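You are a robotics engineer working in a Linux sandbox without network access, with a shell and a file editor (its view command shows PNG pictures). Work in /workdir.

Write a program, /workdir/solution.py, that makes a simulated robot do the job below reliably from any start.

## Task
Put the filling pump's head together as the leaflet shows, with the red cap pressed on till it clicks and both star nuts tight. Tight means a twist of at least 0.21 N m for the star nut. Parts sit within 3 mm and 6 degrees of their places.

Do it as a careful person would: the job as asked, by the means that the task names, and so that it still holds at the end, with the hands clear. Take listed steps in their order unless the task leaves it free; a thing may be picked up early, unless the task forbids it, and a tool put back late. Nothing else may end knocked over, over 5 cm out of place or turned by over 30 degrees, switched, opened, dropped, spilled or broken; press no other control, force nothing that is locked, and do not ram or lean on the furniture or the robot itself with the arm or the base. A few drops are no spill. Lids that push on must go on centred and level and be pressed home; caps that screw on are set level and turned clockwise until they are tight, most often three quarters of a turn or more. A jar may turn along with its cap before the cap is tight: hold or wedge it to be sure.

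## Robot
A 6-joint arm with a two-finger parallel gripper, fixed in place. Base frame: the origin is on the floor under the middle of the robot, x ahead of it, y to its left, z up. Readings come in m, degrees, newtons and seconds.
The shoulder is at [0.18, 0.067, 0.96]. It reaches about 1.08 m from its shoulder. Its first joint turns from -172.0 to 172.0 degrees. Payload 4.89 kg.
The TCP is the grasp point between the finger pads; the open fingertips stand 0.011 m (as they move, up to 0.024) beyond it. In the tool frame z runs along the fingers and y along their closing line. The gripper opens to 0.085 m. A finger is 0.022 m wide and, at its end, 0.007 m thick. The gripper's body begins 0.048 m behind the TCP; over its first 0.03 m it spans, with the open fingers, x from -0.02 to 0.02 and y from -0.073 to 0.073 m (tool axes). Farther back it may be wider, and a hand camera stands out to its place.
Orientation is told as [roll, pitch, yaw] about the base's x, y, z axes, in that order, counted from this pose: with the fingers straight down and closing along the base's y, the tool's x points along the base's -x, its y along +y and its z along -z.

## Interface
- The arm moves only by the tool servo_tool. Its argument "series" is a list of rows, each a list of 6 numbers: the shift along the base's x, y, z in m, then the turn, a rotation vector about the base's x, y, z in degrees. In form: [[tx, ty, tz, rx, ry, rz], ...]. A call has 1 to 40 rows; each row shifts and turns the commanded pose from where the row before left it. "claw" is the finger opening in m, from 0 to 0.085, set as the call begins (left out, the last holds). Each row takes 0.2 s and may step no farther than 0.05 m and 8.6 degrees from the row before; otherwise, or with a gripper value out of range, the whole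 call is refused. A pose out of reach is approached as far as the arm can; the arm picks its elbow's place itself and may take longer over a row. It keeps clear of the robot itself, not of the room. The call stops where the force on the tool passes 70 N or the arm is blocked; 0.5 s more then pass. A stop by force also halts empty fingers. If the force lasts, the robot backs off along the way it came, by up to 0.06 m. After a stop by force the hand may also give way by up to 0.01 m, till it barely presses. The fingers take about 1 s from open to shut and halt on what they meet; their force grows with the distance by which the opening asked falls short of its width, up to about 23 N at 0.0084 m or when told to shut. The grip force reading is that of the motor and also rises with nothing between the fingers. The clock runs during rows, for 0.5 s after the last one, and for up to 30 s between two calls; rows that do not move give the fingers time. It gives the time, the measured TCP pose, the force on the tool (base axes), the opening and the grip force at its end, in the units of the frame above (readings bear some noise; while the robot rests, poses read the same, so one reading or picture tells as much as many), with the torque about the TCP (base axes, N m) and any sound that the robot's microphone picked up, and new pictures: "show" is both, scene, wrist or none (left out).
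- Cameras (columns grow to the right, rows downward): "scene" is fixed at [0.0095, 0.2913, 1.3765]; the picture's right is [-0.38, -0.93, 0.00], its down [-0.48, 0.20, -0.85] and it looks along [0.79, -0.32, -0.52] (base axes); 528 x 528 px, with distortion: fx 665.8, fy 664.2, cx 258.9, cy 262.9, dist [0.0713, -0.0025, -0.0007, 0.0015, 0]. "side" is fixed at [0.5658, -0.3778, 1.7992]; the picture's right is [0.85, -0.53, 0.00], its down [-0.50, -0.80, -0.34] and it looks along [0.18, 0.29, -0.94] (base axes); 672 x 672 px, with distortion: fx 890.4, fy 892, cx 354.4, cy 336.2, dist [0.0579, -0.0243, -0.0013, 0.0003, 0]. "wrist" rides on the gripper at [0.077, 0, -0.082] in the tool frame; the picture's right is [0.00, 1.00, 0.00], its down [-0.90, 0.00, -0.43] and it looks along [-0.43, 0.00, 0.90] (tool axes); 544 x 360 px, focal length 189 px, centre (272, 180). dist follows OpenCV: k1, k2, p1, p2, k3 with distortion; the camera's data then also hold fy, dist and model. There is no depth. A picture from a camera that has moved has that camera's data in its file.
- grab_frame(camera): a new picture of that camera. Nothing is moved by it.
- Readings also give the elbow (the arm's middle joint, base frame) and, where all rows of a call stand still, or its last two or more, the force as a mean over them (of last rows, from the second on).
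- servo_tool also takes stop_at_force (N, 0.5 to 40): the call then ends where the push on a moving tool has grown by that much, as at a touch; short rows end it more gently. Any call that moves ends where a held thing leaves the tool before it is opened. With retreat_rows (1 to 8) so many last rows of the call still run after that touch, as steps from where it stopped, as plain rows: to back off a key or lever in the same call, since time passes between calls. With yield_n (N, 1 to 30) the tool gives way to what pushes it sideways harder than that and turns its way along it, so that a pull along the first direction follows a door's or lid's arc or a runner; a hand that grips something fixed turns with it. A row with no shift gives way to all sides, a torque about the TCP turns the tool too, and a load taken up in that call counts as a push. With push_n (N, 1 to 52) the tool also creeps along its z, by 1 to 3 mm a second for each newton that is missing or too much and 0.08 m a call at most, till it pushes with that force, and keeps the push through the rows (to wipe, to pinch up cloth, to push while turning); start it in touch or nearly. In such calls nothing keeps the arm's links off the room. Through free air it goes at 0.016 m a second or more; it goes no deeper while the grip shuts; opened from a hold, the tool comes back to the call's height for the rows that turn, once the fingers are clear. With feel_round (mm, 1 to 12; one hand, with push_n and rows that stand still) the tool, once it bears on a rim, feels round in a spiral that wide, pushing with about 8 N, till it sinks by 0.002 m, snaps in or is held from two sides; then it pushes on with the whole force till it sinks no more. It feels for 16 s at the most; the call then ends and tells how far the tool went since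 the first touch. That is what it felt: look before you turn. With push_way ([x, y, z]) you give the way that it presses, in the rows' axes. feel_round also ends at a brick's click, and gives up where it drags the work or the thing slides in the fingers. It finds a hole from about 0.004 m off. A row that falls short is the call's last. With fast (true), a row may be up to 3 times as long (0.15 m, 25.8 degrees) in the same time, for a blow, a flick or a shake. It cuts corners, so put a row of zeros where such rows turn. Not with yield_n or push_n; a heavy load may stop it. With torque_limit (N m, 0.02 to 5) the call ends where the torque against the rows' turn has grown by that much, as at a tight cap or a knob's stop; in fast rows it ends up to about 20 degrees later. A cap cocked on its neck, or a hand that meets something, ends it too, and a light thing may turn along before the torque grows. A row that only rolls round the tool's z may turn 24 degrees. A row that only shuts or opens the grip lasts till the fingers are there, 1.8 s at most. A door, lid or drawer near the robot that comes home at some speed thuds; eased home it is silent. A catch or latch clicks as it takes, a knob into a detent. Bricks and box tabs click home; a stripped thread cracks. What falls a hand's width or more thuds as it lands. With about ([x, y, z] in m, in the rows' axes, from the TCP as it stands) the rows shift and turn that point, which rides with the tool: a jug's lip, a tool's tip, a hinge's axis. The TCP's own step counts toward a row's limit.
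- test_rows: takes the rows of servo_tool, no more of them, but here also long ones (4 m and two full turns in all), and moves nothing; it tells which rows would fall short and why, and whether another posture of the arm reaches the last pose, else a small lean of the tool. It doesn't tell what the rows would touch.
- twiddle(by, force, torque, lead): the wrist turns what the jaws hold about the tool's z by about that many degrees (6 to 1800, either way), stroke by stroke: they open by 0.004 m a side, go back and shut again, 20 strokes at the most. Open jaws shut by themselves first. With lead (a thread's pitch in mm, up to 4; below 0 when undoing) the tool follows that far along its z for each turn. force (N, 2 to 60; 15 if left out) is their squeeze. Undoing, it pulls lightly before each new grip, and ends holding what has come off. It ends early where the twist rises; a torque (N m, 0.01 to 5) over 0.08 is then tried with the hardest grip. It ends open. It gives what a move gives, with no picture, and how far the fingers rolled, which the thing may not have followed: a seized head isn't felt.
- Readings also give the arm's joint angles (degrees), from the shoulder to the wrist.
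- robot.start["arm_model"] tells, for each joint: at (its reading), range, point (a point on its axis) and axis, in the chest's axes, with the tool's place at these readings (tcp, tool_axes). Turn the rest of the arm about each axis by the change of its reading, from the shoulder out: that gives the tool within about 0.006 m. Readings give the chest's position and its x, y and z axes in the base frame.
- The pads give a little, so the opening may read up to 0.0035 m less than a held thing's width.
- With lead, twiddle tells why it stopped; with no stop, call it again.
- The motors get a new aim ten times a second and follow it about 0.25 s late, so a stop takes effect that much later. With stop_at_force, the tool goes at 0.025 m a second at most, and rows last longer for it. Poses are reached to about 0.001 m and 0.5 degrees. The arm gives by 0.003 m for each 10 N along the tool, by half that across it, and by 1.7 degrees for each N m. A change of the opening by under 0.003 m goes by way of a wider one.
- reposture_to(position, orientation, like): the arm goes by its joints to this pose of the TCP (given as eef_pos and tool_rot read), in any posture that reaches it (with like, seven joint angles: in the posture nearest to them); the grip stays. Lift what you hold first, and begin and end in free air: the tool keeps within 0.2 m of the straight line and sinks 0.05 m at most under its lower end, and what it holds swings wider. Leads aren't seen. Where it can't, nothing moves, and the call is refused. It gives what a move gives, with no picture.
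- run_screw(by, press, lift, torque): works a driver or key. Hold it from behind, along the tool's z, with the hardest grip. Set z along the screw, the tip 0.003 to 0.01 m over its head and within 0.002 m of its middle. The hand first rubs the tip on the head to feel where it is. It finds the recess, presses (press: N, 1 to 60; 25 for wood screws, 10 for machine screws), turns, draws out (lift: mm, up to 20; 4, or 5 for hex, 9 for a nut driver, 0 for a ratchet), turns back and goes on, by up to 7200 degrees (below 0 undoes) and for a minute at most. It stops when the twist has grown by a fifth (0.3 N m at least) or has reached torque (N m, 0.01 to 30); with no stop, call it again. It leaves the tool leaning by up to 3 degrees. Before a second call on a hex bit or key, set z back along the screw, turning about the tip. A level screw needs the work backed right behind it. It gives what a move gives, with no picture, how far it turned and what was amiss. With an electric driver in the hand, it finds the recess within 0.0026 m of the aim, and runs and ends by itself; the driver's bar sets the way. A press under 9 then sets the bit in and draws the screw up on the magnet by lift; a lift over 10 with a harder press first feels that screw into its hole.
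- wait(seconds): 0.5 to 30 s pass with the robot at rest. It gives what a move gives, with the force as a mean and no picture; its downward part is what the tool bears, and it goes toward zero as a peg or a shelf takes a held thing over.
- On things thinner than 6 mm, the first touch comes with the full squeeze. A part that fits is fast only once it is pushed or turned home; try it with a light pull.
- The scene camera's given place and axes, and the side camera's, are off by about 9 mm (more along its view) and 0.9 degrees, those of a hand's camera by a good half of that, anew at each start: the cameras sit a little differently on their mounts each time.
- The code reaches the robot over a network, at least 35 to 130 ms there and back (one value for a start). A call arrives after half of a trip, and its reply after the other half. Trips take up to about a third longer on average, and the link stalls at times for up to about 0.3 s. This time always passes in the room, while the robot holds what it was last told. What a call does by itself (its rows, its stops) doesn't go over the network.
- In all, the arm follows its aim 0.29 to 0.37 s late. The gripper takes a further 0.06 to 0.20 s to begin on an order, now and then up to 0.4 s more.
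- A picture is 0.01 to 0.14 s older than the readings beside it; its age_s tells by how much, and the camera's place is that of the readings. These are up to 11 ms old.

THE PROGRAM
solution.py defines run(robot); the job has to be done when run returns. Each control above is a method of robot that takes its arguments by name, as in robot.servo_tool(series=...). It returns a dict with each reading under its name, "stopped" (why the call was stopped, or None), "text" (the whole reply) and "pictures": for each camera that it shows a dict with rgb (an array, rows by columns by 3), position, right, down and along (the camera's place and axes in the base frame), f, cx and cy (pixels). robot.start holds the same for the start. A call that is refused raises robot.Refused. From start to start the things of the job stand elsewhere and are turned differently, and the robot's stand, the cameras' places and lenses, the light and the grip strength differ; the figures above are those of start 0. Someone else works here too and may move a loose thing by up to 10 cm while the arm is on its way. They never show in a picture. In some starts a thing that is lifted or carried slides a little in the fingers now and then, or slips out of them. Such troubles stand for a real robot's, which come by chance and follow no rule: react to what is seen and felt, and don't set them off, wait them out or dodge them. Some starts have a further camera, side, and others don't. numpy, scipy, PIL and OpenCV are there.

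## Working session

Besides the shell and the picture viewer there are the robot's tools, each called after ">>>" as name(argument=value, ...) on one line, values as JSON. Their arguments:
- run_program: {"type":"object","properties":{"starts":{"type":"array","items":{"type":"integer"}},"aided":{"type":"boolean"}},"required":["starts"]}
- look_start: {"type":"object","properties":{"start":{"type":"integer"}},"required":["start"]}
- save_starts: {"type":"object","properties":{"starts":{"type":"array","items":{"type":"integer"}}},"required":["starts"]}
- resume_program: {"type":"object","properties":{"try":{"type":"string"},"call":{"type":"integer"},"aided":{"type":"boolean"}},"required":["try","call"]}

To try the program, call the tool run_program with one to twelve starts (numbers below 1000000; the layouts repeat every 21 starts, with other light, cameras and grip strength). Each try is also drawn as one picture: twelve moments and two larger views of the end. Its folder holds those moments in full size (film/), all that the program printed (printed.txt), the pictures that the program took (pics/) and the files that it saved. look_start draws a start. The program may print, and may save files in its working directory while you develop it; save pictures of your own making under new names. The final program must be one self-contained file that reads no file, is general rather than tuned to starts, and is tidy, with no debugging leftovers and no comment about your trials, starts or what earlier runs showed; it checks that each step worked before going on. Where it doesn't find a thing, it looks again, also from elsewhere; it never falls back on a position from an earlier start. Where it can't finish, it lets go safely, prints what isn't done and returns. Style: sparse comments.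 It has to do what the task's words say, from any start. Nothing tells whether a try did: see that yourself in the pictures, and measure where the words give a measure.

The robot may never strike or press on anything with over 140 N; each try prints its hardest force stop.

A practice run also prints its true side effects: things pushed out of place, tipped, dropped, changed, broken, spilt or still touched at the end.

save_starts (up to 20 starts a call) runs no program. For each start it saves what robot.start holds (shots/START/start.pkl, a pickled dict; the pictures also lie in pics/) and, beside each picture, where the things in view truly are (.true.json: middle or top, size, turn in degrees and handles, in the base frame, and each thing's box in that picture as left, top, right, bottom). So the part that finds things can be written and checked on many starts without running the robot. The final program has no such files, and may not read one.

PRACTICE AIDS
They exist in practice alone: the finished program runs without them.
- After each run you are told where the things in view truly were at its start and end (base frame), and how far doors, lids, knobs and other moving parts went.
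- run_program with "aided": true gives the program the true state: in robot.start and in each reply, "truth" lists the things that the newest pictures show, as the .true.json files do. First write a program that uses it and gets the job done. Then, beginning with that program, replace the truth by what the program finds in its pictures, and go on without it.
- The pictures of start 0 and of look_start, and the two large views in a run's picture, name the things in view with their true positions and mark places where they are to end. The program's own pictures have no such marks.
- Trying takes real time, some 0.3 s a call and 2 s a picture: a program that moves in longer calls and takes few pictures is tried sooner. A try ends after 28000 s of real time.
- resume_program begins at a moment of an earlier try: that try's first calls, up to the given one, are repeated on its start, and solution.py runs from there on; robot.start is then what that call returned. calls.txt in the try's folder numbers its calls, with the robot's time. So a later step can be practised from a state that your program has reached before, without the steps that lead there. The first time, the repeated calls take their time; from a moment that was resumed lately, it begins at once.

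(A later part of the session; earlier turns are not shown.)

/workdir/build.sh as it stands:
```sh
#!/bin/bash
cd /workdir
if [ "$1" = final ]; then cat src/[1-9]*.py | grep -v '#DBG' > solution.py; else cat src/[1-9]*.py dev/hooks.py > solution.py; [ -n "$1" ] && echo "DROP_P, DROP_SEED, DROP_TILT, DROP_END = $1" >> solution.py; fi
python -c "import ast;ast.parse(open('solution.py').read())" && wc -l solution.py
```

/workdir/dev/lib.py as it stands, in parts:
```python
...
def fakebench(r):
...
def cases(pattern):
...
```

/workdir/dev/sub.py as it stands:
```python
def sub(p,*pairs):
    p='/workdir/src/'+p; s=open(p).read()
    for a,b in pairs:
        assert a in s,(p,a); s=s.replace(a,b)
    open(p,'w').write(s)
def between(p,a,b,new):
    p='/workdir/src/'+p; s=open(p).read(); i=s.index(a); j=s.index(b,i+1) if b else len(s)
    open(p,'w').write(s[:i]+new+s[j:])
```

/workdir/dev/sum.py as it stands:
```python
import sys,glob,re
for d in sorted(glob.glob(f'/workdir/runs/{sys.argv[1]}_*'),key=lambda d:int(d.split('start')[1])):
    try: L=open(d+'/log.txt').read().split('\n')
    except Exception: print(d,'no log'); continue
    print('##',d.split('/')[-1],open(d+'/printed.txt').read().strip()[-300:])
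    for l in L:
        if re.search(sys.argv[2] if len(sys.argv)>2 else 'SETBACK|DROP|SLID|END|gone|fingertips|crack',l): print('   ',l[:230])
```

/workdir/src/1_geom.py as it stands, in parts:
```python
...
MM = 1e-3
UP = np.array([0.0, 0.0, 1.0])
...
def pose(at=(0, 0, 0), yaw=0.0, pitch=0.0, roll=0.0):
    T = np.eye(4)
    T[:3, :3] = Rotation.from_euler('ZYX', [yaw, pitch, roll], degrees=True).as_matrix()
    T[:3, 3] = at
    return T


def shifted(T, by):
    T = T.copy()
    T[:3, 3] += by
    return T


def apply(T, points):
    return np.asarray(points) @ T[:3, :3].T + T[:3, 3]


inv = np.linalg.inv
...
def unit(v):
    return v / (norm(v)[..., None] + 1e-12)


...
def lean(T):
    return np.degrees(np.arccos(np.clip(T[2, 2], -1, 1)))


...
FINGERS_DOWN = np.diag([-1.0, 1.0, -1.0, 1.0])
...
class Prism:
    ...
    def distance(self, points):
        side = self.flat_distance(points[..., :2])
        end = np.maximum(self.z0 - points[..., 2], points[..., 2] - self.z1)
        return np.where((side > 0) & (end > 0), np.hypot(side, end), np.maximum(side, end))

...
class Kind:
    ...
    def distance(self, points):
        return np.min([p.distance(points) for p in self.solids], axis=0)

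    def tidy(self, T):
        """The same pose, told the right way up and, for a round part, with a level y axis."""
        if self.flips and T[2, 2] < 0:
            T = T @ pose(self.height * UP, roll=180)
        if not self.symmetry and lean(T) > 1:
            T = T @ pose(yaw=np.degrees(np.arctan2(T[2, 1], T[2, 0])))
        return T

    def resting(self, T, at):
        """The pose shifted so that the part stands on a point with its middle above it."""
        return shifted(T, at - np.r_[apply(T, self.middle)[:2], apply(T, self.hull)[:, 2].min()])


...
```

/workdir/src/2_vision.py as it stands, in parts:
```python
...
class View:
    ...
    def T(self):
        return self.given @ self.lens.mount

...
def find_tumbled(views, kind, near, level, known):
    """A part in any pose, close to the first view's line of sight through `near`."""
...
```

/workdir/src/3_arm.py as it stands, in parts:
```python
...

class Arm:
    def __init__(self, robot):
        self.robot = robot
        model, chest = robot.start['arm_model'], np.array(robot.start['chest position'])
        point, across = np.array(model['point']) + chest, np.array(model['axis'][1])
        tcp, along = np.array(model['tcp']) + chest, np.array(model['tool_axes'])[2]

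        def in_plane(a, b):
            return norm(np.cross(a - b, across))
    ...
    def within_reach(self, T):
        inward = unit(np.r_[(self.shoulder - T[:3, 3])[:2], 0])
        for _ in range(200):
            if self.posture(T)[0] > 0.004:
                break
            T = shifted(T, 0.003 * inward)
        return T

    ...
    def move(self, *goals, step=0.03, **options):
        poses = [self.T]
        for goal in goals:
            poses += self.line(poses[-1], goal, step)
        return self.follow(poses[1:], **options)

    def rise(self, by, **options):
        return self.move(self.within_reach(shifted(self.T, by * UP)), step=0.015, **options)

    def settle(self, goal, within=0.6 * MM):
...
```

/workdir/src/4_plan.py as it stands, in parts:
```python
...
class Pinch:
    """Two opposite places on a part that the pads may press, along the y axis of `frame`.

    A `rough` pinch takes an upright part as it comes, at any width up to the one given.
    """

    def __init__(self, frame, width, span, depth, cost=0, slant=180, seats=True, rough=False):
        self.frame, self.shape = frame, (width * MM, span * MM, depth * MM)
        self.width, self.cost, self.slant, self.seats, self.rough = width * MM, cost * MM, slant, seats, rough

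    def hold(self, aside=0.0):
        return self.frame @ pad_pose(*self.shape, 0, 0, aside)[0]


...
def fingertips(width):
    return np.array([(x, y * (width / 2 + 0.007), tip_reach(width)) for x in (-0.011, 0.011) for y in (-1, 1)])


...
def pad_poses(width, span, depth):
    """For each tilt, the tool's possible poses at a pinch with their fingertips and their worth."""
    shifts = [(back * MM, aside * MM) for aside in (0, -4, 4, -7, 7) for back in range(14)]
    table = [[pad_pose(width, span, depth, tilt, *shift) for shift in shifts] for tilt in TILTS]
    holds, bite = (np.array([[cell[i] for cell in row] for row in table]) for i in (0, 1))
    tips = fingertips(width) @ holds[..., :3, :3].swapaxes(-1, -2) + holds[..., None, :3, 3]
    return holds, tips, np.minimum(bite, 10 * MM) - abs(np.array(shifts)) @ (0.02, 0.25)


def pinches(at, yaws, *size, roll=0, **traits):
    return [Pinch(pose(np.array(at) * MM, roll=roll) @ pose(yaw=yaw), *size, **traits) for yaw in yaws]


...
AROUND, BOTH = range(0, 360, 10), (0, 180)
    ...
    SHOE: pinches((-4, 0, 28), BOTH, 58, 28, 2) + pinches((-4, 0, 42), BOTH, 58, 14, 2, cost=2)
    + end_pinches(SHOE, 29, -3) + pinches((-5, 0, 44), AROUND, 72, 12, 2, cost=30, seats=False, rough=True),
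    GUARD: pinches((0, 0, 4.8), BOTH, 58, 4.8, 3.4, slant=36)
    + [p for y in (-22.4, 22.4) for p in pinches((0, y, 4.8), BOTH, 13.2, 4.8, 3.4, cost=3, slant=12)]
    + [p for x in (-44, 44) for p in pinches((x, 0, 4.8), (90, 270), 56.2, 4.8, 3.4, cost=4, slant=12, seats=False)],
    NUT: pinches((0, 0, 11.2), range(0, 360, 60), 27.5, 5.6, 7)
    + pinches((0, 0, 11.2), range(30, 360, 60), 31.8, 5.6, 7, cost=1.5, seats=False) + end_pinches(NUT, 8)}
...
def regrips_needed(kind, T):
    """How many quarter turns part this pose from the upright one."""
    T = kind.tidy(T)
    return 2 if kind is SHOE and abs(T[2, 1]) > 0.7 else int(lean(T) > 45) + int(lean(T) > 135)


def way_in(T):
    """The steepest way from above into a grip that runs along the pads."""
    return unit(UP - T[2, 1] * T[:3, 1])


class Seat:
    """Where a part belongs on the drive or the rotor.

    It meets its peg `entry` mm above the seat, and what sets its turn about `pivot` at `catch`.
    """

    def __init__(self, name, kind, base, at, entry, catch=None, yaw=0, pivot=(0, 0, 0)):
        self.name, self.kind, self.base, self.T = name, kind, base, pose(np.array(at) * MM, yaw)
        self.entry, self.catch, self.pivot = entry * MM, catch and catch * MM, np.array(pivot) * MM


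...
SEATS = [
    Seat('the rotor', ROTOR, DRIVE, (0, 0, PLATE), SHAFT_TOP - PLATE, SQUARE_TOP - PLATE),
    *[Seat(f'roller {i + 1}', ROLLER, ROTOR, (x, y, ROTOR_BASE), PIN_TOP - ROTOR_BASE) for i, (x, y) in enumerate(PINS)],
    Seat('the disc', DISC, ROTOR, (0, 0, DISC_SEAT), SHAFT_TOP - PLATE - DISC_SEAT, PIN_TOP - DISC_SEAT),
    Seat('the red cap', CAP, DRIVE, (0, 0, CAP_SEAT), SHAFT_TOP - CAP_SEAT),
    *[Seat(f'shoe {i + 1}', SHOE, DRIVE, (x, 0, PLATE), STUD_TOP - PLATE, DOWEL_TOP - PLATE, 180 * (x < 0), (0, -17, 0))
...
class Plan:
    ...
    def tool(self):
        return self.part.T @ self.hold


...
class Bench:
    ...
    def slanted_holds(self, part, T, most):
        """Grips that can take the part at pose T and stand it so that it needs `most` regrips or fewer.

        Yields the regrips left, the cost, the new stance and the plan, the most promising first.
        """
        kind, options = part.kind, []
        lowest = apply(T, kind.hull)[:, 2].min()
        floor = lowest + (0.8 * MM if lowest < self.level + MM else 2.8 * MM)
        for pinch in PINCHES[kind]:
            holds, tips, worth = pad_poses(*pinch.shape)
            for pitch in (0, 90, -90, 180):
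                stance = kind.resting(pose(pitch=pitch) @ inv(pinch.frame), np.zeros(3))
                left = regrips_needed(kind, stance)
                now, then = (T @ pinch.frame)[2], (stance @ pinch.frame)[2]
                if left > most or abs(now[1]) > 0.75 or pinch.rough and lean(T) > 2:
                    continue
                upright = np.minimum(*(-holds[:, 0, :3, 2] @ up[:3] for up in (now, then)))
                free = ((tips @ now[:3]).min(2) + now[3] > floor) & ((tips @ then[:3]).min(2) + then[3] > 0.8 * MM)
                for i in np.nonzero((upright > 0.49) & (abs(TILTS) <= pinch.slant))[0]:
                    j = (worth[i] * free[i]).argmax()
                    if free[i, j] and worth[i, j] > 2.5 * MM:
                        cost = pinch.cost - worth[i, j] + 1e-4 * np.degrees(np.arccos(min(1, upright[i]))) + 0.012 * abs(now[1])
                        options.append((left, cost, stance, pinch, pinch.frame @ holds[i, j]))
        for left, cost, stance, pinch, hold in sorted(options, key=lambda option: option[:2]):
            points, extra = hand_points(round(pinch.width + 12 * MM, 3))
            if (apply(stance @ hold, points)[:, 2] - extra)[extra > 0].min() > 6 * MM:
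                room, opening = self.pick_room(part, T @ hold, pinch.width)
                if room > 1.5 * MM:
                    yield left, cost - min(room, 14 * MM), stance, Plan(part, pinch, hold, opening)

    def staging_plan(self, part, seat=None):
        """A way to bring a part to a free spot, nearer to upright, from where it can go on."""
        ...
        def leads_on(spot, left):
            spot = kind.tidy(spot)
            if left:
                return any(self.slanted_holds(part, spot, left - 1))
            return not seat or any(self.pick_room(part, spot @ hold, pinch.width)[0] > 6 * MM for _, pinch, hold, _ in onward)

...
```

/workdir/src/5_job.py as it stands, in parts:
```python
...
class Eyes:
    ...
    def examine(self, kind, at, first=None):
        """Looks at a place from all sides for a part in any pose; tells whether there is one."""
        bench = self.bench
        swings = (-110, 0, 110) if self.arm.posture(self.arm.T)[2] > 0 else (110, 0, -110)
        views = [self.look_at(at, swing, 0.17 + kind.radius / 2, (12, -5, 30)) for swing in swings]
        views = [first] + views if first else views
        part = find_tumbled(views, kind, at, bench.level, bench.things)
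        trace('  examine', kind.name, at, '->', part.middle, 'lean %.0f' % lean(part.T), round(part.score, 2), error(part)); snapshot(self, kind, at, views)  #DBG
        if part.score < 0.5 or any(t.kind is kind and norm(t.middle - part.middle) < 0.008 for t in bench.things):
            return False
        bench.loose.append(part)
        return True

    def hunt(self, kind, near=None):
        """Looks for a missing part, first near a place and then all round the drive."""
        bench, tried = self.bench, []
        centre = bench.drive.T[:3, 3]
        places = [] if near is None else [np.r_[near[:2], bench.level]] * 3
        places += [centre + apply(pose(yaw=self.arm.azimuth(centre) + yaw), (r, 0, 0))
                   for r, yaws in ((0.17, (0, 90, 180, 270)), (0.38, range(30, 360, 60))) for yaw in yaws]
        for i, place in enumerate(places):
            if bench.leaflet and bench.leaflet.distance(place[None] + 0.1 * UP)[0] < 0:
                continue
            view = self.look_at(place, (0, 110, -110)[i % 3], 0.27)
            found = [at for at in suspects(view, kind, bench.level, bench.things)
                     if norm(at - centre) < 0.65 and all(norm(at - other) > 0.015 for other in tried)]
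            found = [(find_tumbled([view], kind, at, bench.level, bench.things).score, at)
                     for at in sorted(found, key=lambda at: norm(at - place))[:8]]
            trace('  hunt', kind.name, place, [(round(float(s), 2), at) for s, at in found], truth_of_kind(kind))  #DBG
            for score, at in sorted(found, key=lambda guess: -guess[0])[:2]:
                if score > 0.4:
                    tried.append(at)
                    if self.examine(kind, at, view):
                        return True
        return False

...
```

```bash
cd /workdir && python - <<'E'
exec(open('dev/sub.py').read())
sub('4_plan.py',('''    A `rough` pinch takes an upright part as it comes, at any width up to the one given.
    """

    def __init__(self, frame, width, span, depth, cost=0, slant=180, seats=True, rough=False):
''','''    A `rough` pinch takes an upright part as it comes, at any width up to the one given.
    One with `topple` sets the part down leaning by that much, so that it falls flat.
    """

    def __init__(self, frame, width, span, depth, cost=0, slant=180, seats=True, rough=False, topple=0):
'''),
("        self.width, self.cost, self.slant, self.seats, self.rough = width * MM, cost * MM, slant, seats, rough\n",
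 "        self.width, self.cost, self.slant = width * MM, cost * MM, slant\n        self.seats, self.rough, self.topple = seats and not (rough or topple), rough, topple\n"),
("cost=30, seats=False, rough=True)","cost=30, rough=True)"),
("cost=4, slant=12, seats=False)],","cost=4, slant=12, seats=False)]\n    + [p for x in (0, -36, 36) for s in (-1, 1) for p in pinches((x, 22 * s, 4.8), BOTH, 9.7, 6, 8, roll=-90 * s, topple=48)],"),
("for aside in (0, -4, 4, -7, 7) for back","for aside in (0, -4, 4, -7, 7, -11, 11) for back"),
("tips = fingertips(width) @ holds","tips = fingertips(width + 6 * MM) @ holds"),
("""            for pitch in (0, 90, -90, 180):
                stance = kind.resting(pose(pitch=pitch) @ inv(pinch.frame), np.zeros(3))
                left = regrips_needed(kind, stance)
                now, then = (T @ pinch.frame)[2], (stance @ pinch.frame)[2]
                if left > most or abs(now[1]) > 0.75 or pinch.rough and lean(T) > 2:
                    continue
                upright = np.minimum(*(-holds[:, 0, :3, 2] @ up[:3] for up in (now, then)))
                free = ((tips @ now[:3]).min(2) + now[3] > floor) & ((tips @ then[:3]).min(2) + then[3] > 0.8 * MM)
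""","""            now = (T @ pinch.frame)[2]
            if abs(now[1]) > 0.75 or pinch.rough and lean(T) > 2:
                continue
            placed = apply(T @ pinch.frame, tips)
            clear = np.min([placed[..., 2] - floor] + [t.distance(placed) - 2 * MM for t in neighbours], axis=(0, 3)) > 0
            for pitch in (0, 90, -90, 180)[:1 if pinch.topple else 4]:
                stance = kind.resting(pose(pitch=pitch, roll=pinch.topple) @ inv(pinch.frame), np.zeros(3))
                left, then = regrips_needed(kind, stance), (stance @ pinch.frame)[2]
                if left > most:
                    continue
                upright = np.minimum(*(-holds[:, 0, :3, 2] @ up[:3] for up in (now, then)))
                free = clear & ((tips @ then[:3]).min(2) + then[3] > 0.8 * MM)
"""),
("""        floor = lowest + (0.8 * MM if lowest < self.level + MM else 2.8 * MM)
""","""        floor = lowest + 0.8 * MM
        neighbours = [t for t in self.things if t is not part and t.distance(apply(T, kind.hull)).min() < 0.03]
"""),
("            return not seat or any(","            return not seat or lean(spot) > 5 or any("))
sub('3_arm.py',("""        return self.move(self.within_reach(shifted(self.T, by * UP)), step=0.015, **options)
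""","""        return self.move(self.within_reach(shifted(self.T, by * way_in(self.T))), step=0.015, **options)
"""),("class Arm:",'''def way_in(T):
    """The steepest way from above into a grip that runs along the pads."""
    return unit(UP - T[2, 1] * T[:3, 1])


class Arm:'''))
between('4_plan.py',"def way_in(T):","class Seat:","")
sub('4_plan.py',("""        floor = lowest + 0.8 * MM
""",""),("""        lowest = apply(T, kind.hull)[:, 2].min()
""","""        floor = self.level + 0.8 * MM
"""))
E
cat > dev/e5.py <<'E'
exec(open('/workdir/dev/lib.py').read())
def show(p): 
    if not p: return None
    return (p.part.kind.name, 'direct' if p.spot is None else (p.spot[:3,3], round(lean(p.part.kind.tidy(p.spot)))), 'slant', round(lean(p.tool@FINGERS_DOWN)), None if p.spot is None else round(lean(p.spot@p.hold@FINGERS_DOWN)), 'w',round(p.pinch.width*1e3), p.hold[:3,3]*1e3)
for r,seat,k in (('016_start16',4,1),('016_start9',9,-1)):
    cs=[c for c in cases(r) if c[6]]
    name,views,kind,at,level,known,tr=cs[k]; part=find_tumbled(views,kind,at,level,known)
    V,a,b=fakebench(r); a.attains=lambda T: True; b.loose.append(part)
    t=time.time(); print(show(b.staging_plan(part,SEATS[seat])),time.time()-t)
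E
python dev/e5.py; time python dev/e2.py | cut -c1-150
```

```text
('roller', (array([ 0.53, -0.44,  0.75]), 90), 'slant', 24, 24, 'w', 18, array([18.58,  0.  , -5.93])) 3.641613721847534
('guard', (array([ 0.44, -0.79,  0.77]), 42), 'slant', 0, 48, 'w', 10, array([  0. , -38.6,   4.8])) 1.7972371578216553
None ('track shoe', (array([ 0.54, -0.47,  0.74]), 0, 0), 'slant', 36, 36, 'w', 72) 1.6929943561553955
None ('track shoe', (array([ 0.36, -0.81,  0.74]), 0, 0), 'slant', 0, 0, 'w', 58) 0.6447558403015137
rotor (90, 0) 1.0s [(0, 42, 48, 58), ('direct', 0, None, 58)]
rotor (-90, 0) 0.8s [(0, 42, 48, 58), ('direct', 0, None, 58)]
rotor (0, 90) 1.1s [(0, 50, 48, 58), ('direct', 0, None, 58)]
rotor (180, 0) 1.4s [(1, 48, 42, 58), (0, 42, 48, 58), ('direct', 0, None, 58)]
rotor (112, 0) 1.3s [(1, 10, 12, 58), (0, 42, 48, 58), ('direct', 0, None, 58)]
rotor (35, 0) 0.1s [('direct', 35, None, 58)]
roller (90, 0) 1.8s [(0, 36, 54, 18), ('direct', 0, None, 18)]
roller (-90, 0) 1.4s [(0, 36, 54, 18), ('direct', 0, None, 18)]
roller (0, 90) 1.6s [(0, 36, 54, 18), ('direct', 0, None, 18)]
roller (180, 0) 0.5s [('direct', 0, None, 18)]
roller (112, 0) 1.4s [(0, 32, 36, 18), ('direct', 0, None, 18)]
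roller (35, 0) 0.4s [('direct', 35, None, 18)]
rotor disc (90, 0) 1.3s [(0, 42, 48, 58), ('direct', 0, None, 58)]
rotor disc (-90, 0) 0.8s [(0, 42, 48, 58), ('direct', 0, None, 58)]
rotor disc (0, 90) 1.0s [(0, 42, 48, 58), ('direct', 0, None, 58)]
rotor disc (180, 0) 0.1s [('direct', 0, None, 58)]
rotor disc (112, 0) 0.7s [(0, 38, 30, 58), ('direct', 0, None, 58)]
rotor disc (35, 0) 0.1s [('direct', 35, None, 58)]
red cap (90, 0) 1.2s [(0, 30, 60, 22), ('direct', 0, None, 22)]
red cap (-90, 0) 0.9s [(0, 30, 60, 22), ('direct', 0, None, 22)]
red cap (0, 90) 1.8s [(1, 0, 0, 22), (0, 31, 60, 22), ('direct', 0, None, 22)]
red cap (180, 0) 1.7s [(1, 60, 30, 22), (0, 30, 60, 22), ('direct', 0, None, 22)]
red cap (112, 0) 1.5s [(1, 10, 12, 22), (0, 30, 60, 22), ('direct', 0, None, 22)]
red cap (35, 0) 0.1s [('direct', 35, None, 22)]
track shoe (90, 0) 0.5s [(0, 48, 42, 58), ('direct', 0, None, 58)]
track shoe (-90, 0) 0.5s [(0, 48, 42, 58), ('direct', 0, None, 58)]
track shoe (0, 90) 0.9s [(1, 42, 48, 56), (0, 48, 42, 58), ('direct', 0, None, 58)]
track shoe (180, 0) 0.0s [('direct', 0, None, 58)]
track shoe (112, 0) 0.4s [(0, 32, 36, 58), ('direct', 0, None, 58)]
track shoe (35, 0) 0.0s [('direct', 35, None, 58)]
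guard (90, 0) 2.0s [(0, 54, 57, 10), (0, 36, 6, 56), ('direct', 0, None, 58)]
guard (-90, 0) 1.0s [(0, 54, 57, 10), (0, 36, 6, 56), ('direct', 0, None, 58)]
guard (0, 90) 1.0s [(0, 0, 48, 10), (0, 36, 6, 56), ('direct', 0, None, 58)]
guard (180, 0) 0.0s [('direct', 0, None, 58)]
guard (112, 0) 0.5s [(0, 32, 36, 58), ('direct', 0, None, 58)]
guard (35, 0) 0.0s [('direct', 35, None, 58)]
star nut (90, 0) 1.3s [(0, 48, 42, 28), ('direct', 0, None, 28)]
star nut (-90, 0) 0.5s [(0, 36, 54, 28), ('direct', 0, None, 28)]
star nut (0, 90) 1.1s [(1, 0, 0, 32), (0, 30, 60, 32), ('direct', 0, None, 28)]
star nut (180, 0) 1.1s [(1, 48, 42, 28), (0, 48, 42, 28), ('direct', 0, None, 28)]
star nut (112, 0) 1.0s [(1, 10, 12, 28), (0, 48, 42, 28), ('direct', 0, None, 28)]
star nut (35, 0) 0.0s [('direct', 35, None, 28)]
real	0m39.011s
user	0m39.086s
sys	0m0.108s
```

```bash
cd /workdir && python - <<'E'
exec(open('dev/sub.py').read())
sub('5_job.py',("if part.score < 0.5 or any(t.kind is kind","if part.score < 0.45 or any(t.kind is kind"),("                if score > 0.4:\n","                if score > 0.33:\n"))
E
./build.sh "0.55,1,0.4,2"
```

```text
2040 solution.py
```

>>> run_program(starts=[15,18,19,11], aided=true)

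```text
start 15: the program ran to its end; ended at 1196 s after 455 calls; force stops 0; side effects: none; picture: runs/017_start15/film.png
truly, at the start (base frame, m): pump drive middle [0.824, -0.099, 0.811], turned -46.0 degrees; pump rotor middle [0.583, -0.104, 0.759], turned 44.0 degrees; pump roller middle [0.668, -0.106, 0.75], turned 25.0 degrees; pump roller middle [0.683, -0.013, 0.75], turned -159.0 degrees; pump roller middle [0.598, 0.012, 0.75], turned -79.0 degrees; pump roller middle [0.754, 0.03, 0.75], turned 66.0 degrees; rotor disc middle [0.566, 0.114, 0.744], turned -135.0 degrees; track shoe middle [0.854, -0.37, 0.768], turned 29.0 degrees; track shoe middle [0.977, -0.239, 0.768], turned 160.0 degrees; rotor guard middle [0.742, -0.283, 0.745], turned 118.0 degrees; retaining cap middle [0.913, -0.211, 0.747], turned 176.0 degrees; star nut middle [0.618, -0.175, 0.748], turned -122.0 degrees; star nut middle [1.074, -0.16, 0.748], turned -16.0 degrees
truly, at the end (base frame, m): pump drive middle [0.824, -0.099, 0.811], turned -46.0 degrees; pump rotor middle [0.823, -0.099, 0.821], turned 136.0 degrees; pump roller middle [0.808, -0.084, 0.822], turned 1.0 degrees; pump roller middle [0.808, -0.113, 0.822], turned -55.0 degrees; pump roller middle [0.838, -0.113, 0.822], turned -18.0 degrees; pump roller middle [0.838, -0.084, 0.822], turned -158.0 degrees; rotor disc middle [0.823, -0.099, 0.836], turned 135.0 degrees; track shoe middle [0.858, -0.134, 0.83], turned -45.0 degrees; track shoe middle [0.79, -0.064, 0.83], turned 134.0 degrees; rotor guard middle [0.825, -0.099, 0.863], turned 134.0 degrees; retaining cap middle [0.824, -0.099, 0.848], turned -180.0 degrees; star nut middle [0.85, -0.151, 0.876], turned 41.0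 degrees; star nut middle [1.074, -0.16, 0.748], turned -16.0 degrees; pump leaflet middle [0.954, 0.113, 0.873], turned -37.0 degrees; filter barrel middle [1.336, -0.233, 0.767], turned 135.0 degrees
Stopped, as there is no way to take the star nut where it lies. Not done: star nut 2

start 18: the program ran to its end; ended at 616 s after 240 calls; force stops 0; side effects: ph clip on the floor; picture: runs/017_start18/film.png
truly, at the start (base frame, m): pump drive middle [0.39, 0.665, 0.811], turned 0.0 degrees; pump rotor middle [0.255, 0.681, 0.759], turned 83.0 degrees; pump roller middle [0.548, 0.629, 0.75], turned 119.0 degrees; pump roller middle [0.305, 0.76, 0.75], turned 74.0 degrees; pump roller middle [0.253, 0.595, 0.75], turned -15.0 degrees; pump roller middle [0.378, 0.494, 0.75], turned -131.0 degrees; rotor disc middle [0.126, 0.57, 0.744], turned -44.0 degrees; track shoe middle [0.475, 0.769, 0.768], turned 105.0 degrees; track shoe middle [0.59, 0.76, 0.768], turned 43.0 degrees; rotor guard middle [0.5, 0.533, 0.745], turned -18.0 degrees; retaining cap middle [0.644, 0.492, 0.747], turned -44.0 degrees; star nut middle [0.663, 0.544, 0.748], turned 48.0 degrees; star nut middle [0.61, 0.69, 0.748], turned -87.0 degrees
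truly, at the end (base frame, m): pump drive middle [0.39, 0.665, 0.811], turned 0.0 degrees; pump rotor middle [0.39, 0.665, 0.821], turned 90.0 degrees; pump roller middle [0.39, 0.643, 0.822], turned 34.0 degrees; pump roller middle [0.411, 0.665, 0.822], turned -6.0 degrees; pump roller middle [0.39, 0.685, 0.822], turned 29.0 degrees; pump roller middle [0.369, 0.664, 0.822], turned -171.0 degrees; rotor disc middle [0.39, 0.665, 0.836], turned 0.0 degrees; track shoe middle [0.475, 0.769, 0.768], turned 105.0 degrees; track shoe middle [0.59, 0.76, 0.768], turned 43.0 degrees; rotor guard middle [0.5, 0.533, 0.745], turned -18.0 degrees; retaining cap middle [1.327, 0.544, 0.007], turned -43.0 degrees; star nut middle [0.663, 0.544, 0.748], turned 48.0 degrees; star nut middle [0.61, 0.69, 0.748], turned -87.0 degrees; filter barrel middle [0.86, 0.98, 0.767], turned 180.0 degrees; pump leaflet middle [0.381, 0.966, 0.873], turned 17.0 degrees; membrane ring middle [0.95, 0.92, 0.747], turned 180.0 degrees
Stopped, as the red cap was not found. Not done: the red cap, shoe 1, shoe 2, the guard, star nut 1, star nut 2

start 19: the program ran to its end; ended at 1362 s after 447 calls; force stops 0; side effects: none; picture: runs/017_start19/film.png
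truly, at the start (base frame, m): pump drive middle [0.541, -0.589, 0.811], turned 84.0 degrees; pump rotor middle [0.447, -0.737, 0.759], turned -54.0 degrees; pump roller middle [0.336, -0.277, 0.75], turned 177.0 degrees; pump roller middle [0.571, -0.398, 0.75], turned 82.0 degrees; pump roller middle [0.309, -0.698, 0.75], turned -81.0 degrees; pump roller middle [0.575, -0.334, 0.75], turned 62.0 degrees; rotor disc middle [0.463, -0.238, 0.744], turned -163.0 degrees; track shoe middle [0.535, -0.825, 0.768], turned -96.0 degrees; track shoe middle [0.569, -0.733, 0.768], turned 27.0 degrees; rotor guard middle [0.353, -0.594, 0.745], turned -86.0 degrees; retaining cap middle [0.382, -0.452, 0.747], turned 80.0 degrees; star nut middle [0.435, -0.51, 0.748], turned -15.0 degrees; star nut middle [0.361, -0.824, 0.748], turned -74.0 degrees
truly, at the end (base frame, m): pump drive middle [0.523, -0.575, 0.811], turned 69.0 degrees; pump rotor middle [0.523, -0.575, 0.821], turned -20.0 degrees; pump roller middle [0.542, -0.582, 0.822], turned -132.0 degrees; pump roller middle [0.53, -0.555, 0.822], turned 27.0 degrees; pump roller middle [0.504, -0.567, 0.822], turned -168.0 degrees; pump roller middle [0.516, -0.594, 0.822], turned -7.0 degrees; rotor disc middle [0.524, -0.575, 0.836], turned 70.0 degrees; track shoe middle [0.507, -0.62, 0.83], turned -111.0 degrees; track shoe middle [0.541, -0.529, 0.83], turned 68.0 degrees; rotor guard middle [0.523, -0.574, 0.863], turned -111.0 degrees; retaining cap middle [0.523, -0.575, 0.848], turned -49.0 degrees; star nut middle [0.487, -0.621, 0.876], turned -26.0 degrees; star nut middle [0.559, -0.528, 0.876], turned -144.0 degrees; pump leaflet middle [0.735, -0.614, 0.873], turned -93.0 degrees

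start 11: the program ran to its end; ended at 726 s after 308 calls; force stops 0; side effects: ph shoe1 on the floor; picture: runs/017_start11/film.png
truly, at the start (base frame, m): pump drive middle [0.442, -0.658, 0.811], turned -70.0 degrees; pump rotor middle [0.602, -0.494, 0.759], turned -72.0 degrees; pump roller middle [0.316, -0.524, 0.75], turned 148.0 degrees; pump roller middle [0.247, -0.467, 0.75], turned 6.0 degrees; pump roller middle [0.311, -0.828, 0.75], turned 50.0 degrees; pump roller middle [0.275, -0.564, 0.75], turned -118.0 degrees; rotor disc middle [0.482, -0.465, 0.744], turned -95.0 degrees; track shoe middle [0.446, -0.848, 0.768], turned 105.0 degrees; track shoe middle [0.502, -0.944, 0.768], turned 81.0 degrees; rotor guard middle [0.285, -0.675, 0.745], turned -83.0 degrees; retaining cap middle [0.269, -0.873, 0.747], turned -82.0 degrees; star nut middle [0.346, -0.953, 0.748], turned -81.0 degrees; star nut middle [0.257, -0.814, 0.748], turned 64.0 degrees
truly, at the end (base frame, m): pump drive middle [0.442, -0.658, 0.811], turned -70.0 degrees; pump rotor middle [0.442, -0.658, 0.821], turned -69.0 degrees; pump roller middle [0.45, -0.677, 0.822], turned -5.0 degrees; pump roller middle [0.423, -0.665, 0.822], turned -62.0 degrees; pump roller middle [0.435, -0.638, 0.822], turned -83.0 degrees; pump roller middle [0.462, -0.65, 0.822], turned -16.0 degrees; rotor disc middle [0.442, -0.657, 0.836], turned -68.0 degrees; track shoe middle [0.458, -0.703, 0.83], turned -70.0 degrees; track shoe middle [0.161, -1.139, 0.019], turned -25.0 degrees; rotor guard middle [0.285, -0.675, 0.745], turned -83.0 degrees; retaining cap middle [0.442, -0.658, 0.848], turned -69.0 degrees; star nut middle [0.346, -0.953, 0.748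], turned -81.0 degrees; star nut middle [0.257, -0.814, 0.748], turned 64.0 degrees; pump leaflet middle [0.691, -0.771, 0.873], turned -95.0 degrees
Stopped, as the track shoe was not found. Not done: shoe 2, the guard, star nut 1, star nut 2
```

```bash
cd /workdir && python dev/sum.py 017 'SETBACK|INJECTED|examine|SLID|END|gone|fingertips|crack|stage|IN PLACE|tighten| ! ' | grep -v "left the tool\|snap None\|twiddle" | sed 's/np.float64//g; s/array//g' | cut -c1-150 | awk '/examine/ && $0 ~ / -?0\.[0-3][0-9]* err/ {next} {print}'
```

```text
## 017_start11 Stopped, as the track shoe was not found. Not done: shoe 2, the guard, star nut 1, star nut 2
    [46|16] INJECTED roller 9 18 [ 0.43 -0.62  0.93]
    [50|16] SETBACK the roller slipped out of the fingers
    [72|27]   examine roller [ 0.38 -0.34  0.75] -> [ 0.38 -0.35  0.75] lean 86 0.63 err [0.2 1.2 1.3] 0 tilt 90
    [92|31]     ! servo_tool 228.4 None thud [0.4335, -0.6359, 0.8969] 0.0379 [0.3, 0.4, -0.6]
    [92|31] INJECTED roller 12 17 [ 0.43 -0.64  0.9 ]
    [96|31] SETBACK the roller slipped out of the fingers
    [104|35]   examine roller [ 0.35 -0.68  0.75] -> [ 0.35 -0.68  0.75] lean 0 0.8 err [ 0.4  0.9 -0.3] -0 tilt 0
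    [132|41]   plan roller ('stage', ([ 0.37, -0.46,  0.74]), 0, 48) lean 38 roll -9 w 18 room 13.9
    [163|46]     ! servo_tool 381.6 None thud [0.4501, -0.6193, 0.9193] 0.0784 [0.1, 0.0, 0.4]
    [163|46] INJECTED rotor disc 9 18 [ 0.45 -0.62  0.92]
    [167|46] SETBACK the rotor disc slipped out of the fingers
    [175|50]   examine rotor disc [ 0.41 -0.48  0.74] -> [ 0.41 -0.48  0.74] lean 0 0.81 err [0.3 0.6 0.1] -0 tilt 180
    [203|55]     ! servo_tool 464.9 stopped in row 10: the force on the tool changed by as much as was asked; the commanded pose now lies on the row's
    [208|56]   plan track shoe ('stage', ([ 0.36, -0.81,  0.74]), 0, 6) lean 6 roll 1 w 58 room 9.9
    [235|60]   plan track shoe ('stage', ([ 0.36, -0.81,  0.74]), 0, 36) lean 36 roll -24 w 72 room 30.0
    [252|65]   examine track shoe [ 0.37 -0.83  0.77] -> [ 0.37 -0.83  0.77] lean 0 0.81 err [ 0.8  0.6 -0.3] 0 tilt 0
    [261|66]     ! servo_tool 590.5 None thud, thud [0.4205, -0.6266, 0.9463] 0.0786 [0.1, -0.6, -0.2]
    [261|66] INJECTED track shoe 11 18 [ 0.42 -0.63  0.95]
    [265|66] SETBACK the track shoe slipped out of the fingers
    [308|87] END t 725.7 cpu 63 left ['shoe 2', 'the guard', 'star nut 1', 'star nut 2']
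## 017_start15 Stopped, as there is no way to take the star nut where it lies. Not done: star nut 2
    [33|12] INJECTED rotor 10 18 [ 0.8  -0.1   0.91]
    [37|12] SETBACK the rotor slipped out of the fingers
    [45|16]   examine rotor [ 0.68 -0.1   0.76] -> [ 0.69 -0.14  0.76] lean 0 0.71 err [0.9 0.9 0.3] 0 tilt 0
    [71|21]     ! servo_tool 184.4 None thud [0.7546, 0.0321, 0.8964] 0.0368 [0.3, -0.4, 0.9]
    [71|21] INJECTED roller 3 16 [0.75 0.03 0.9 ]
    [75|21] SETBACK the roller slipped out of the fingers
    [89|28]   examine roller [0.69 0.13 0.75] -> [0.69 0.13 0.75] lean 81 0.6 err [0.7 2.1 2.8] 0 tilt 90
    [108|32] INJECTED roller 5 14 [ 0.76 -0.08  0.87]
    [112|32] SETBACK the roller slipped out of the fingers
    [120|36]   examine roller [ 0.71 -0.04  0.75] -> [ 0.71 -0.04  0.75] lean 0 0.77 err [0.5 0.9 0.3] 0 tilt 0
    [140|40] INJECTED roller 7 18 [ 0.74 -0.06  0.9 ]
    [144|40] SETBACK the roller slipped out of the fingers
    [152|44]   examine roller [ 0.68 -0.07  0.75] -> [ 0.68 -0.07  0.75] lean 87 0.68 err [0.5 1.1 1.8] 0 tilt 90
    [154|44]   plan roller ('stage', ([ 0.66, -0.04,  0.76]), 180, 42) lean 51 roll -88 w 18 room 9.8
    [178|48]   plan roller ('stage', ([0.69, 0.08, 0.76]), 180, 60) lean 39 roll -77 w 18 room 12.7
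    [211|53] INJECTED rotor disc 5 24 [0.69 0.02 0.78]
    [215|53] SETBACK the rotor disc slipped out of the fingers
    [223|57]   examine rotor disc [0.62 0.07 0.74] -> [0.62 0.07 0.74] lean 0 0.86 err [0.5 0.9 0.7] 1 tilt 0
    [245|62]     ! servo_tool 593.6 stopped in row 10: the force on the tool changed by as much as was asked; the commanded pose now lies on the row's
    [259|65]     ! servo_tool 627.3 stopped in row 3: it sank and bears again, or is held from two sides; the commanded pose is now the measured one N
    [264|66]   plan track shoe ('stage', ([ 0.89, -0.28,  0.74]), 0, 12) lean 12 roll -3 w 58 room 12.9
    [282|68]     ! servo_tool 670.2 None thud [0.8132, -0.118, 0.946] 0.0789 [-1.0, 0.3, 0.5]
    [282|68] INJECTED track shoe 10 19 [ 0.81 -0.12  0.95]
    [286|68] SETBACK the track shoe slipped out of the fingers
    [294|72]   examine track shoe [ 0.88 -0.32  0.77] -> [ 0.89 -0.34  0.76] lean 90 0.87 err [0.7 1.2 0.5] 176 tilt 90
    [296|72]   plan track shoe ('stage', ([ 0.9 , -0.28,  0.74]), 0, 54) lean 36 roll -142 w 58 room 17.5
    [340|80]     ! servo_tool 803.2 None thud [0.6572, -0.1715, 0.8549] 0.0478 [-0.7, 0.1, -0.1]
    [340|80] INJECTED star nut 4 19 [ 0.66 -0.17  0.85]
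    [344|80] SETBACK the star nut slipped out of the fingers
    [352|84]   examine star nut [ 0.84 -0.24  0.75] -> [ 0.83 -0.24  0.75] lean 0 0.87 err [0.7 0.9 0.7] -0 tilt 0
    [378|86]   tighten 0.44 [0.22 0.35 0.31 0.44 0.49] [27.6 27.6 27.6 27.6 28.2] []
    [382|87] SETBACK there is no way to take the star nut where it lies
    [390|91]   examine star nut [ 1.08 -0.16  0.75] -> [ 1.07 -0.16  0.75] lean 0 0.92 err [-0.3  0.8  0.7] -0 tilt 0
    [390|91] SETBACK there is no way to take the star nut where it lies
    [398|95]   examine star nut [ 1.08 -0.16  0.75] -> [ 1.07 -0.16  0.75] lean 0 0.92 err [-0.2  0.8  0.7] -0 tilt 0
    [398|95] SETBACK there is no way to take the star nut where it lies
    [406|99]   examine star nut [ 1.08 -0.16  0.75] -> [ 1.07 -0.16  0.75] lean 0 0.92 err [-0.2  0.6  0.7] -0 tilt 0
    [406|99] SETBACK there is no way to take the star nut where it lies
    [414|103]   examine star nut [ 1.08 -0.16  0.75] -> [ 1.07 -0.16  0.75] lean 0 0.9 err [-0.1  0.7  0.7] -0 tilt 0
    [414|103] SETBACK there is no way to take the star nut where it lies
    [422|107]   examine star nut [ 1.08 -0.16  0.75] -> [ 1.07 -0.16  0.75] lean 0 0.92 err [-0.2  0.7  0.7] 0 tilt 0
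    [422|107] SETBACK there is no way to take the star nut where it lies
    [430|111]   examine star nut [ 1.08 -0.16  0.75] -> [ 1.07 -0.16  0.75] lean 0 0.92 err [-0.2  0.8  0.7] -0 tilt 0
    [430|111] SETBACK there is no way to take the star nut where it lies
    [438|115]   examine star nut [ 1.08 -0.16  0.75] -> [ 1.07 -0.16  0.75] lean 0 0.91 err [-0.2  0.7  0.7] -0 tilt 0
    [438|115] SETBACK there is no way to take the star nut where it lies
    [446|119]   examine star nut [ 1.08 -0.16  0.75] -> [ 1.07 -0.16  0.75] lean 0 0.92 err [-0.1  0.7  0.7] -0 tilt 0
    [446|119] SETBACK there is no way to take the star nut where it lies
    [454|123]   examine star nut [ 1.08 -0.16  0.75] -> [ 1.07 -0.16  0.75] lean 0 0.93 err [-0.2  0.8  0.7] -0 tilt 0
    [454|123] SETBACK there is no way to take the star nut where it lies
    [455|123] END t 1195.9 cpu 118 left ['star nut 2']
## 017_start18 Stopped, as the red cap was not found. Not done: the red cap, shoe 1, shoe 2, the guard, star nut 1, star nut 2
    [73|22] INJECTED roller 8 17 [0.41 0.66 0.93]
    [77|22] SETBACK the roller slipped out of the fingers
    [91|29]   examine roller [0.58 0.62 0.75] -> [0.58 0.63 0.75] lean 90 0.68 err [0.3 0.3 0.7] 0 tilt 90
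    [105|32]   plan roller ('stage', ([0.55, 0.63, 0.76]), 180, 54) lean 36 roll -138 w 18 room 14.8
    [127|34]     ! servo_tool 318.9 None thud [0.5432, 0.6272, 0.9197] 0.0375 [0.0, 0.9, -0.2]
    [127|34] INJECTED roller 3 16 [0.54 0.63 0.92]
    [131|34] SETBACK the roller slipped out of the fingers
    [139|38]   examine roller [0.61 0.6  0.75] -> [0.61 0.6  0.75] lean 89 0.61 err [ 0.2 -0.1  0.7] 0 tilt 90
    [141|38]   plan roller ('stage', ([0.55, 0.63, 0.74]), 0, 54) lean 35 roll 17 w 18 room 15.1
    [172|43] INJECTED rotor disc 16 19 [0.39 0.67 0.88]
    [176|43] SETBACK the rotor disc slipped out of the fingers
    [184|47]   examine rotor disc [0.39 0.66 0.85] -> [0.39 0.67 0.84] lean 1 0.76 err [0.3 0.7 0.1] -0 tilt 0
    [184|47]   IN PLACE the disc [-0.28  0.31  0.24]
    [193|48]     ! servo_tool 477.9 None thud, thud [0.6258, 0.5038, 0.8516] 0.0413 [-0.7, 0.0, 0.2]
    [193|48] INJECTED red cap 3 22 [0.63 0.5  0.85]
    [197|48] SETBACK the red cap slipped out of the fingers
    [240|69] END t 616.2 cpu 49 left ['the red cap', 'shoe 1', 'shoe 2', 'the guard', 'star nut 1', 'star nut 2']
## 017_start19 
    [64|19] INJECTED roller 12 17 [ 0.52 -0.59  0.89]
    [68|19] SETBACK the roller slipped out of the fingers
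    [76|23]   examine roller [ 0.41 -0.65  0.75] -> [ 0.41 -0.65  0.75] lean 0 0.79 err [-0.1  1.  -0.8] -0 tilt 0
    [113|31]   SLID [-2.5   0.22  0.89] [-0.01 -0.32  0.01] 0.65
    [146|36] INJECTED red cap 5 15 [ 0.48 -0.54  0.87]
    [150|36] SETBACK the red cap slipped out of the fingers
    [158|40]   examine red cap [ 0.42 -0.47  0.75] -> [ 0.42 -0.47  0.75] lean 179 0.82 err [ 0.3  1.1 -0.9] 0 tilt 180
    [160|40]   plan red cap ('stage', ([ 0.46, -0.43,  0.75]), 90, 30) lean 59 roll -127 w 22 room 9.5
    [176|44]   examine red cap [ 0.46 -0.43  0.75] -> [ 0.46 -0.43  0.75] lean 90 0.8 err [ 0.3  0.6 -0.8] 0 tilt 90
    [178|44]   plan red cap ('stage', ([ 0.46, -0.43,  0.74]), 0, 60) lean 30 roll 99 w 22 room 14.0
    [200|47]     ! servo_tool 465.5 stopped in row 11: the force on the tool changed by as much as was asked; the commanded pose now lies on the row's
    [212|49] INJECTED track shoe 3 22 [ 0.52 -0.66  0.92]
    [216|49] SETBACK the track shoe slipped out of the fingers
    [224|53]   examine track shoe [ 0.35 -0.75  0.77] -> [ 0.35 -0.75  0.76] lean 90 0.83 err [ 0.   1.4 -0.5] 110 tilt 90
    [226|53]   plan track shoe ('stage', ([ 0.48, -0.78,  0.74]), 0, 12) lean 12 roll 29 w 58 room 30.0
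    [243|56] SETBACK the drive is not where it was
    [273|64]     ! servo_tool 639.2 stopped in row 3: it sank and bears again, or is held from two sides; the commanded pose is now the measured one N
    [278|65]   plan track shoe ('stage', ([ 0.46, -0.76,  0.74]), 0, 48) lean 42 roll -134 w 58 room 14.9
    [313|71]     ! servo_tool 746.4 stopped in row 3: it sank and bears again, or is held from two sides; the commanded pose is now the measured one N
    [314|71]     ! servo_tool 753.3 stopped in row 3: it sank and bears again, or is held from two sides; the commanded pose is now the measured one N
    [324|73] INJECTED star nut 9 15 [ 0.49 -0.62  0.93]
    [328|73] SETBACK the star nut slipped out of the fingers
    [336|77]   examine star nut [ 0.45 -0.56  0.75] -> [ 0.46 -0.57  0.81] lean 1 0.8 err [0.3 1.5 0.9] 1 tilt 0
    [338|77]   plan star nut ('stage', ([ 0.39, -0.53,  0.74]), 0, 6) lean 7 roll 146 w 28 room 3.5
    [378|80]   tighten 0.43 [0.4  0.34 0.28 0.33 0.43 0.57] [27.6 27.6 27.6 28.  28.  28. ] []
    [391|82]     ! servo_tool 1079.4 None thud [0.5098, -0.5993, 0.9281] 0.0478 [0.8, 0.5, 0.1]
    [391|82] INJECTED star nut 13 23 [ 0.51 -0.6   0.93]
    [395|82] SETBACK the star nut slipped out of the fingers
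    [403|86]   examine star nut [ 0.46 -0.68  0.75] -> [ 0.46 -0.67  0.75] lean 0 0.67 err [ 0.3  1.6 -0.4] 1 tilt 0
    [405|86]   plan star nut ('stage', ([ 0.46, -0.73,  0.74]), 0, 48) lean 48 roll 32 w 28 room 10.5
    [442|89]   tighten 0.46 [0.1  0.21 0.32 0.47 0.46] [27.6 27.6 27.6 28.  28. ] []
    [447|90] END t 1361.6 cpu 80 left []
```

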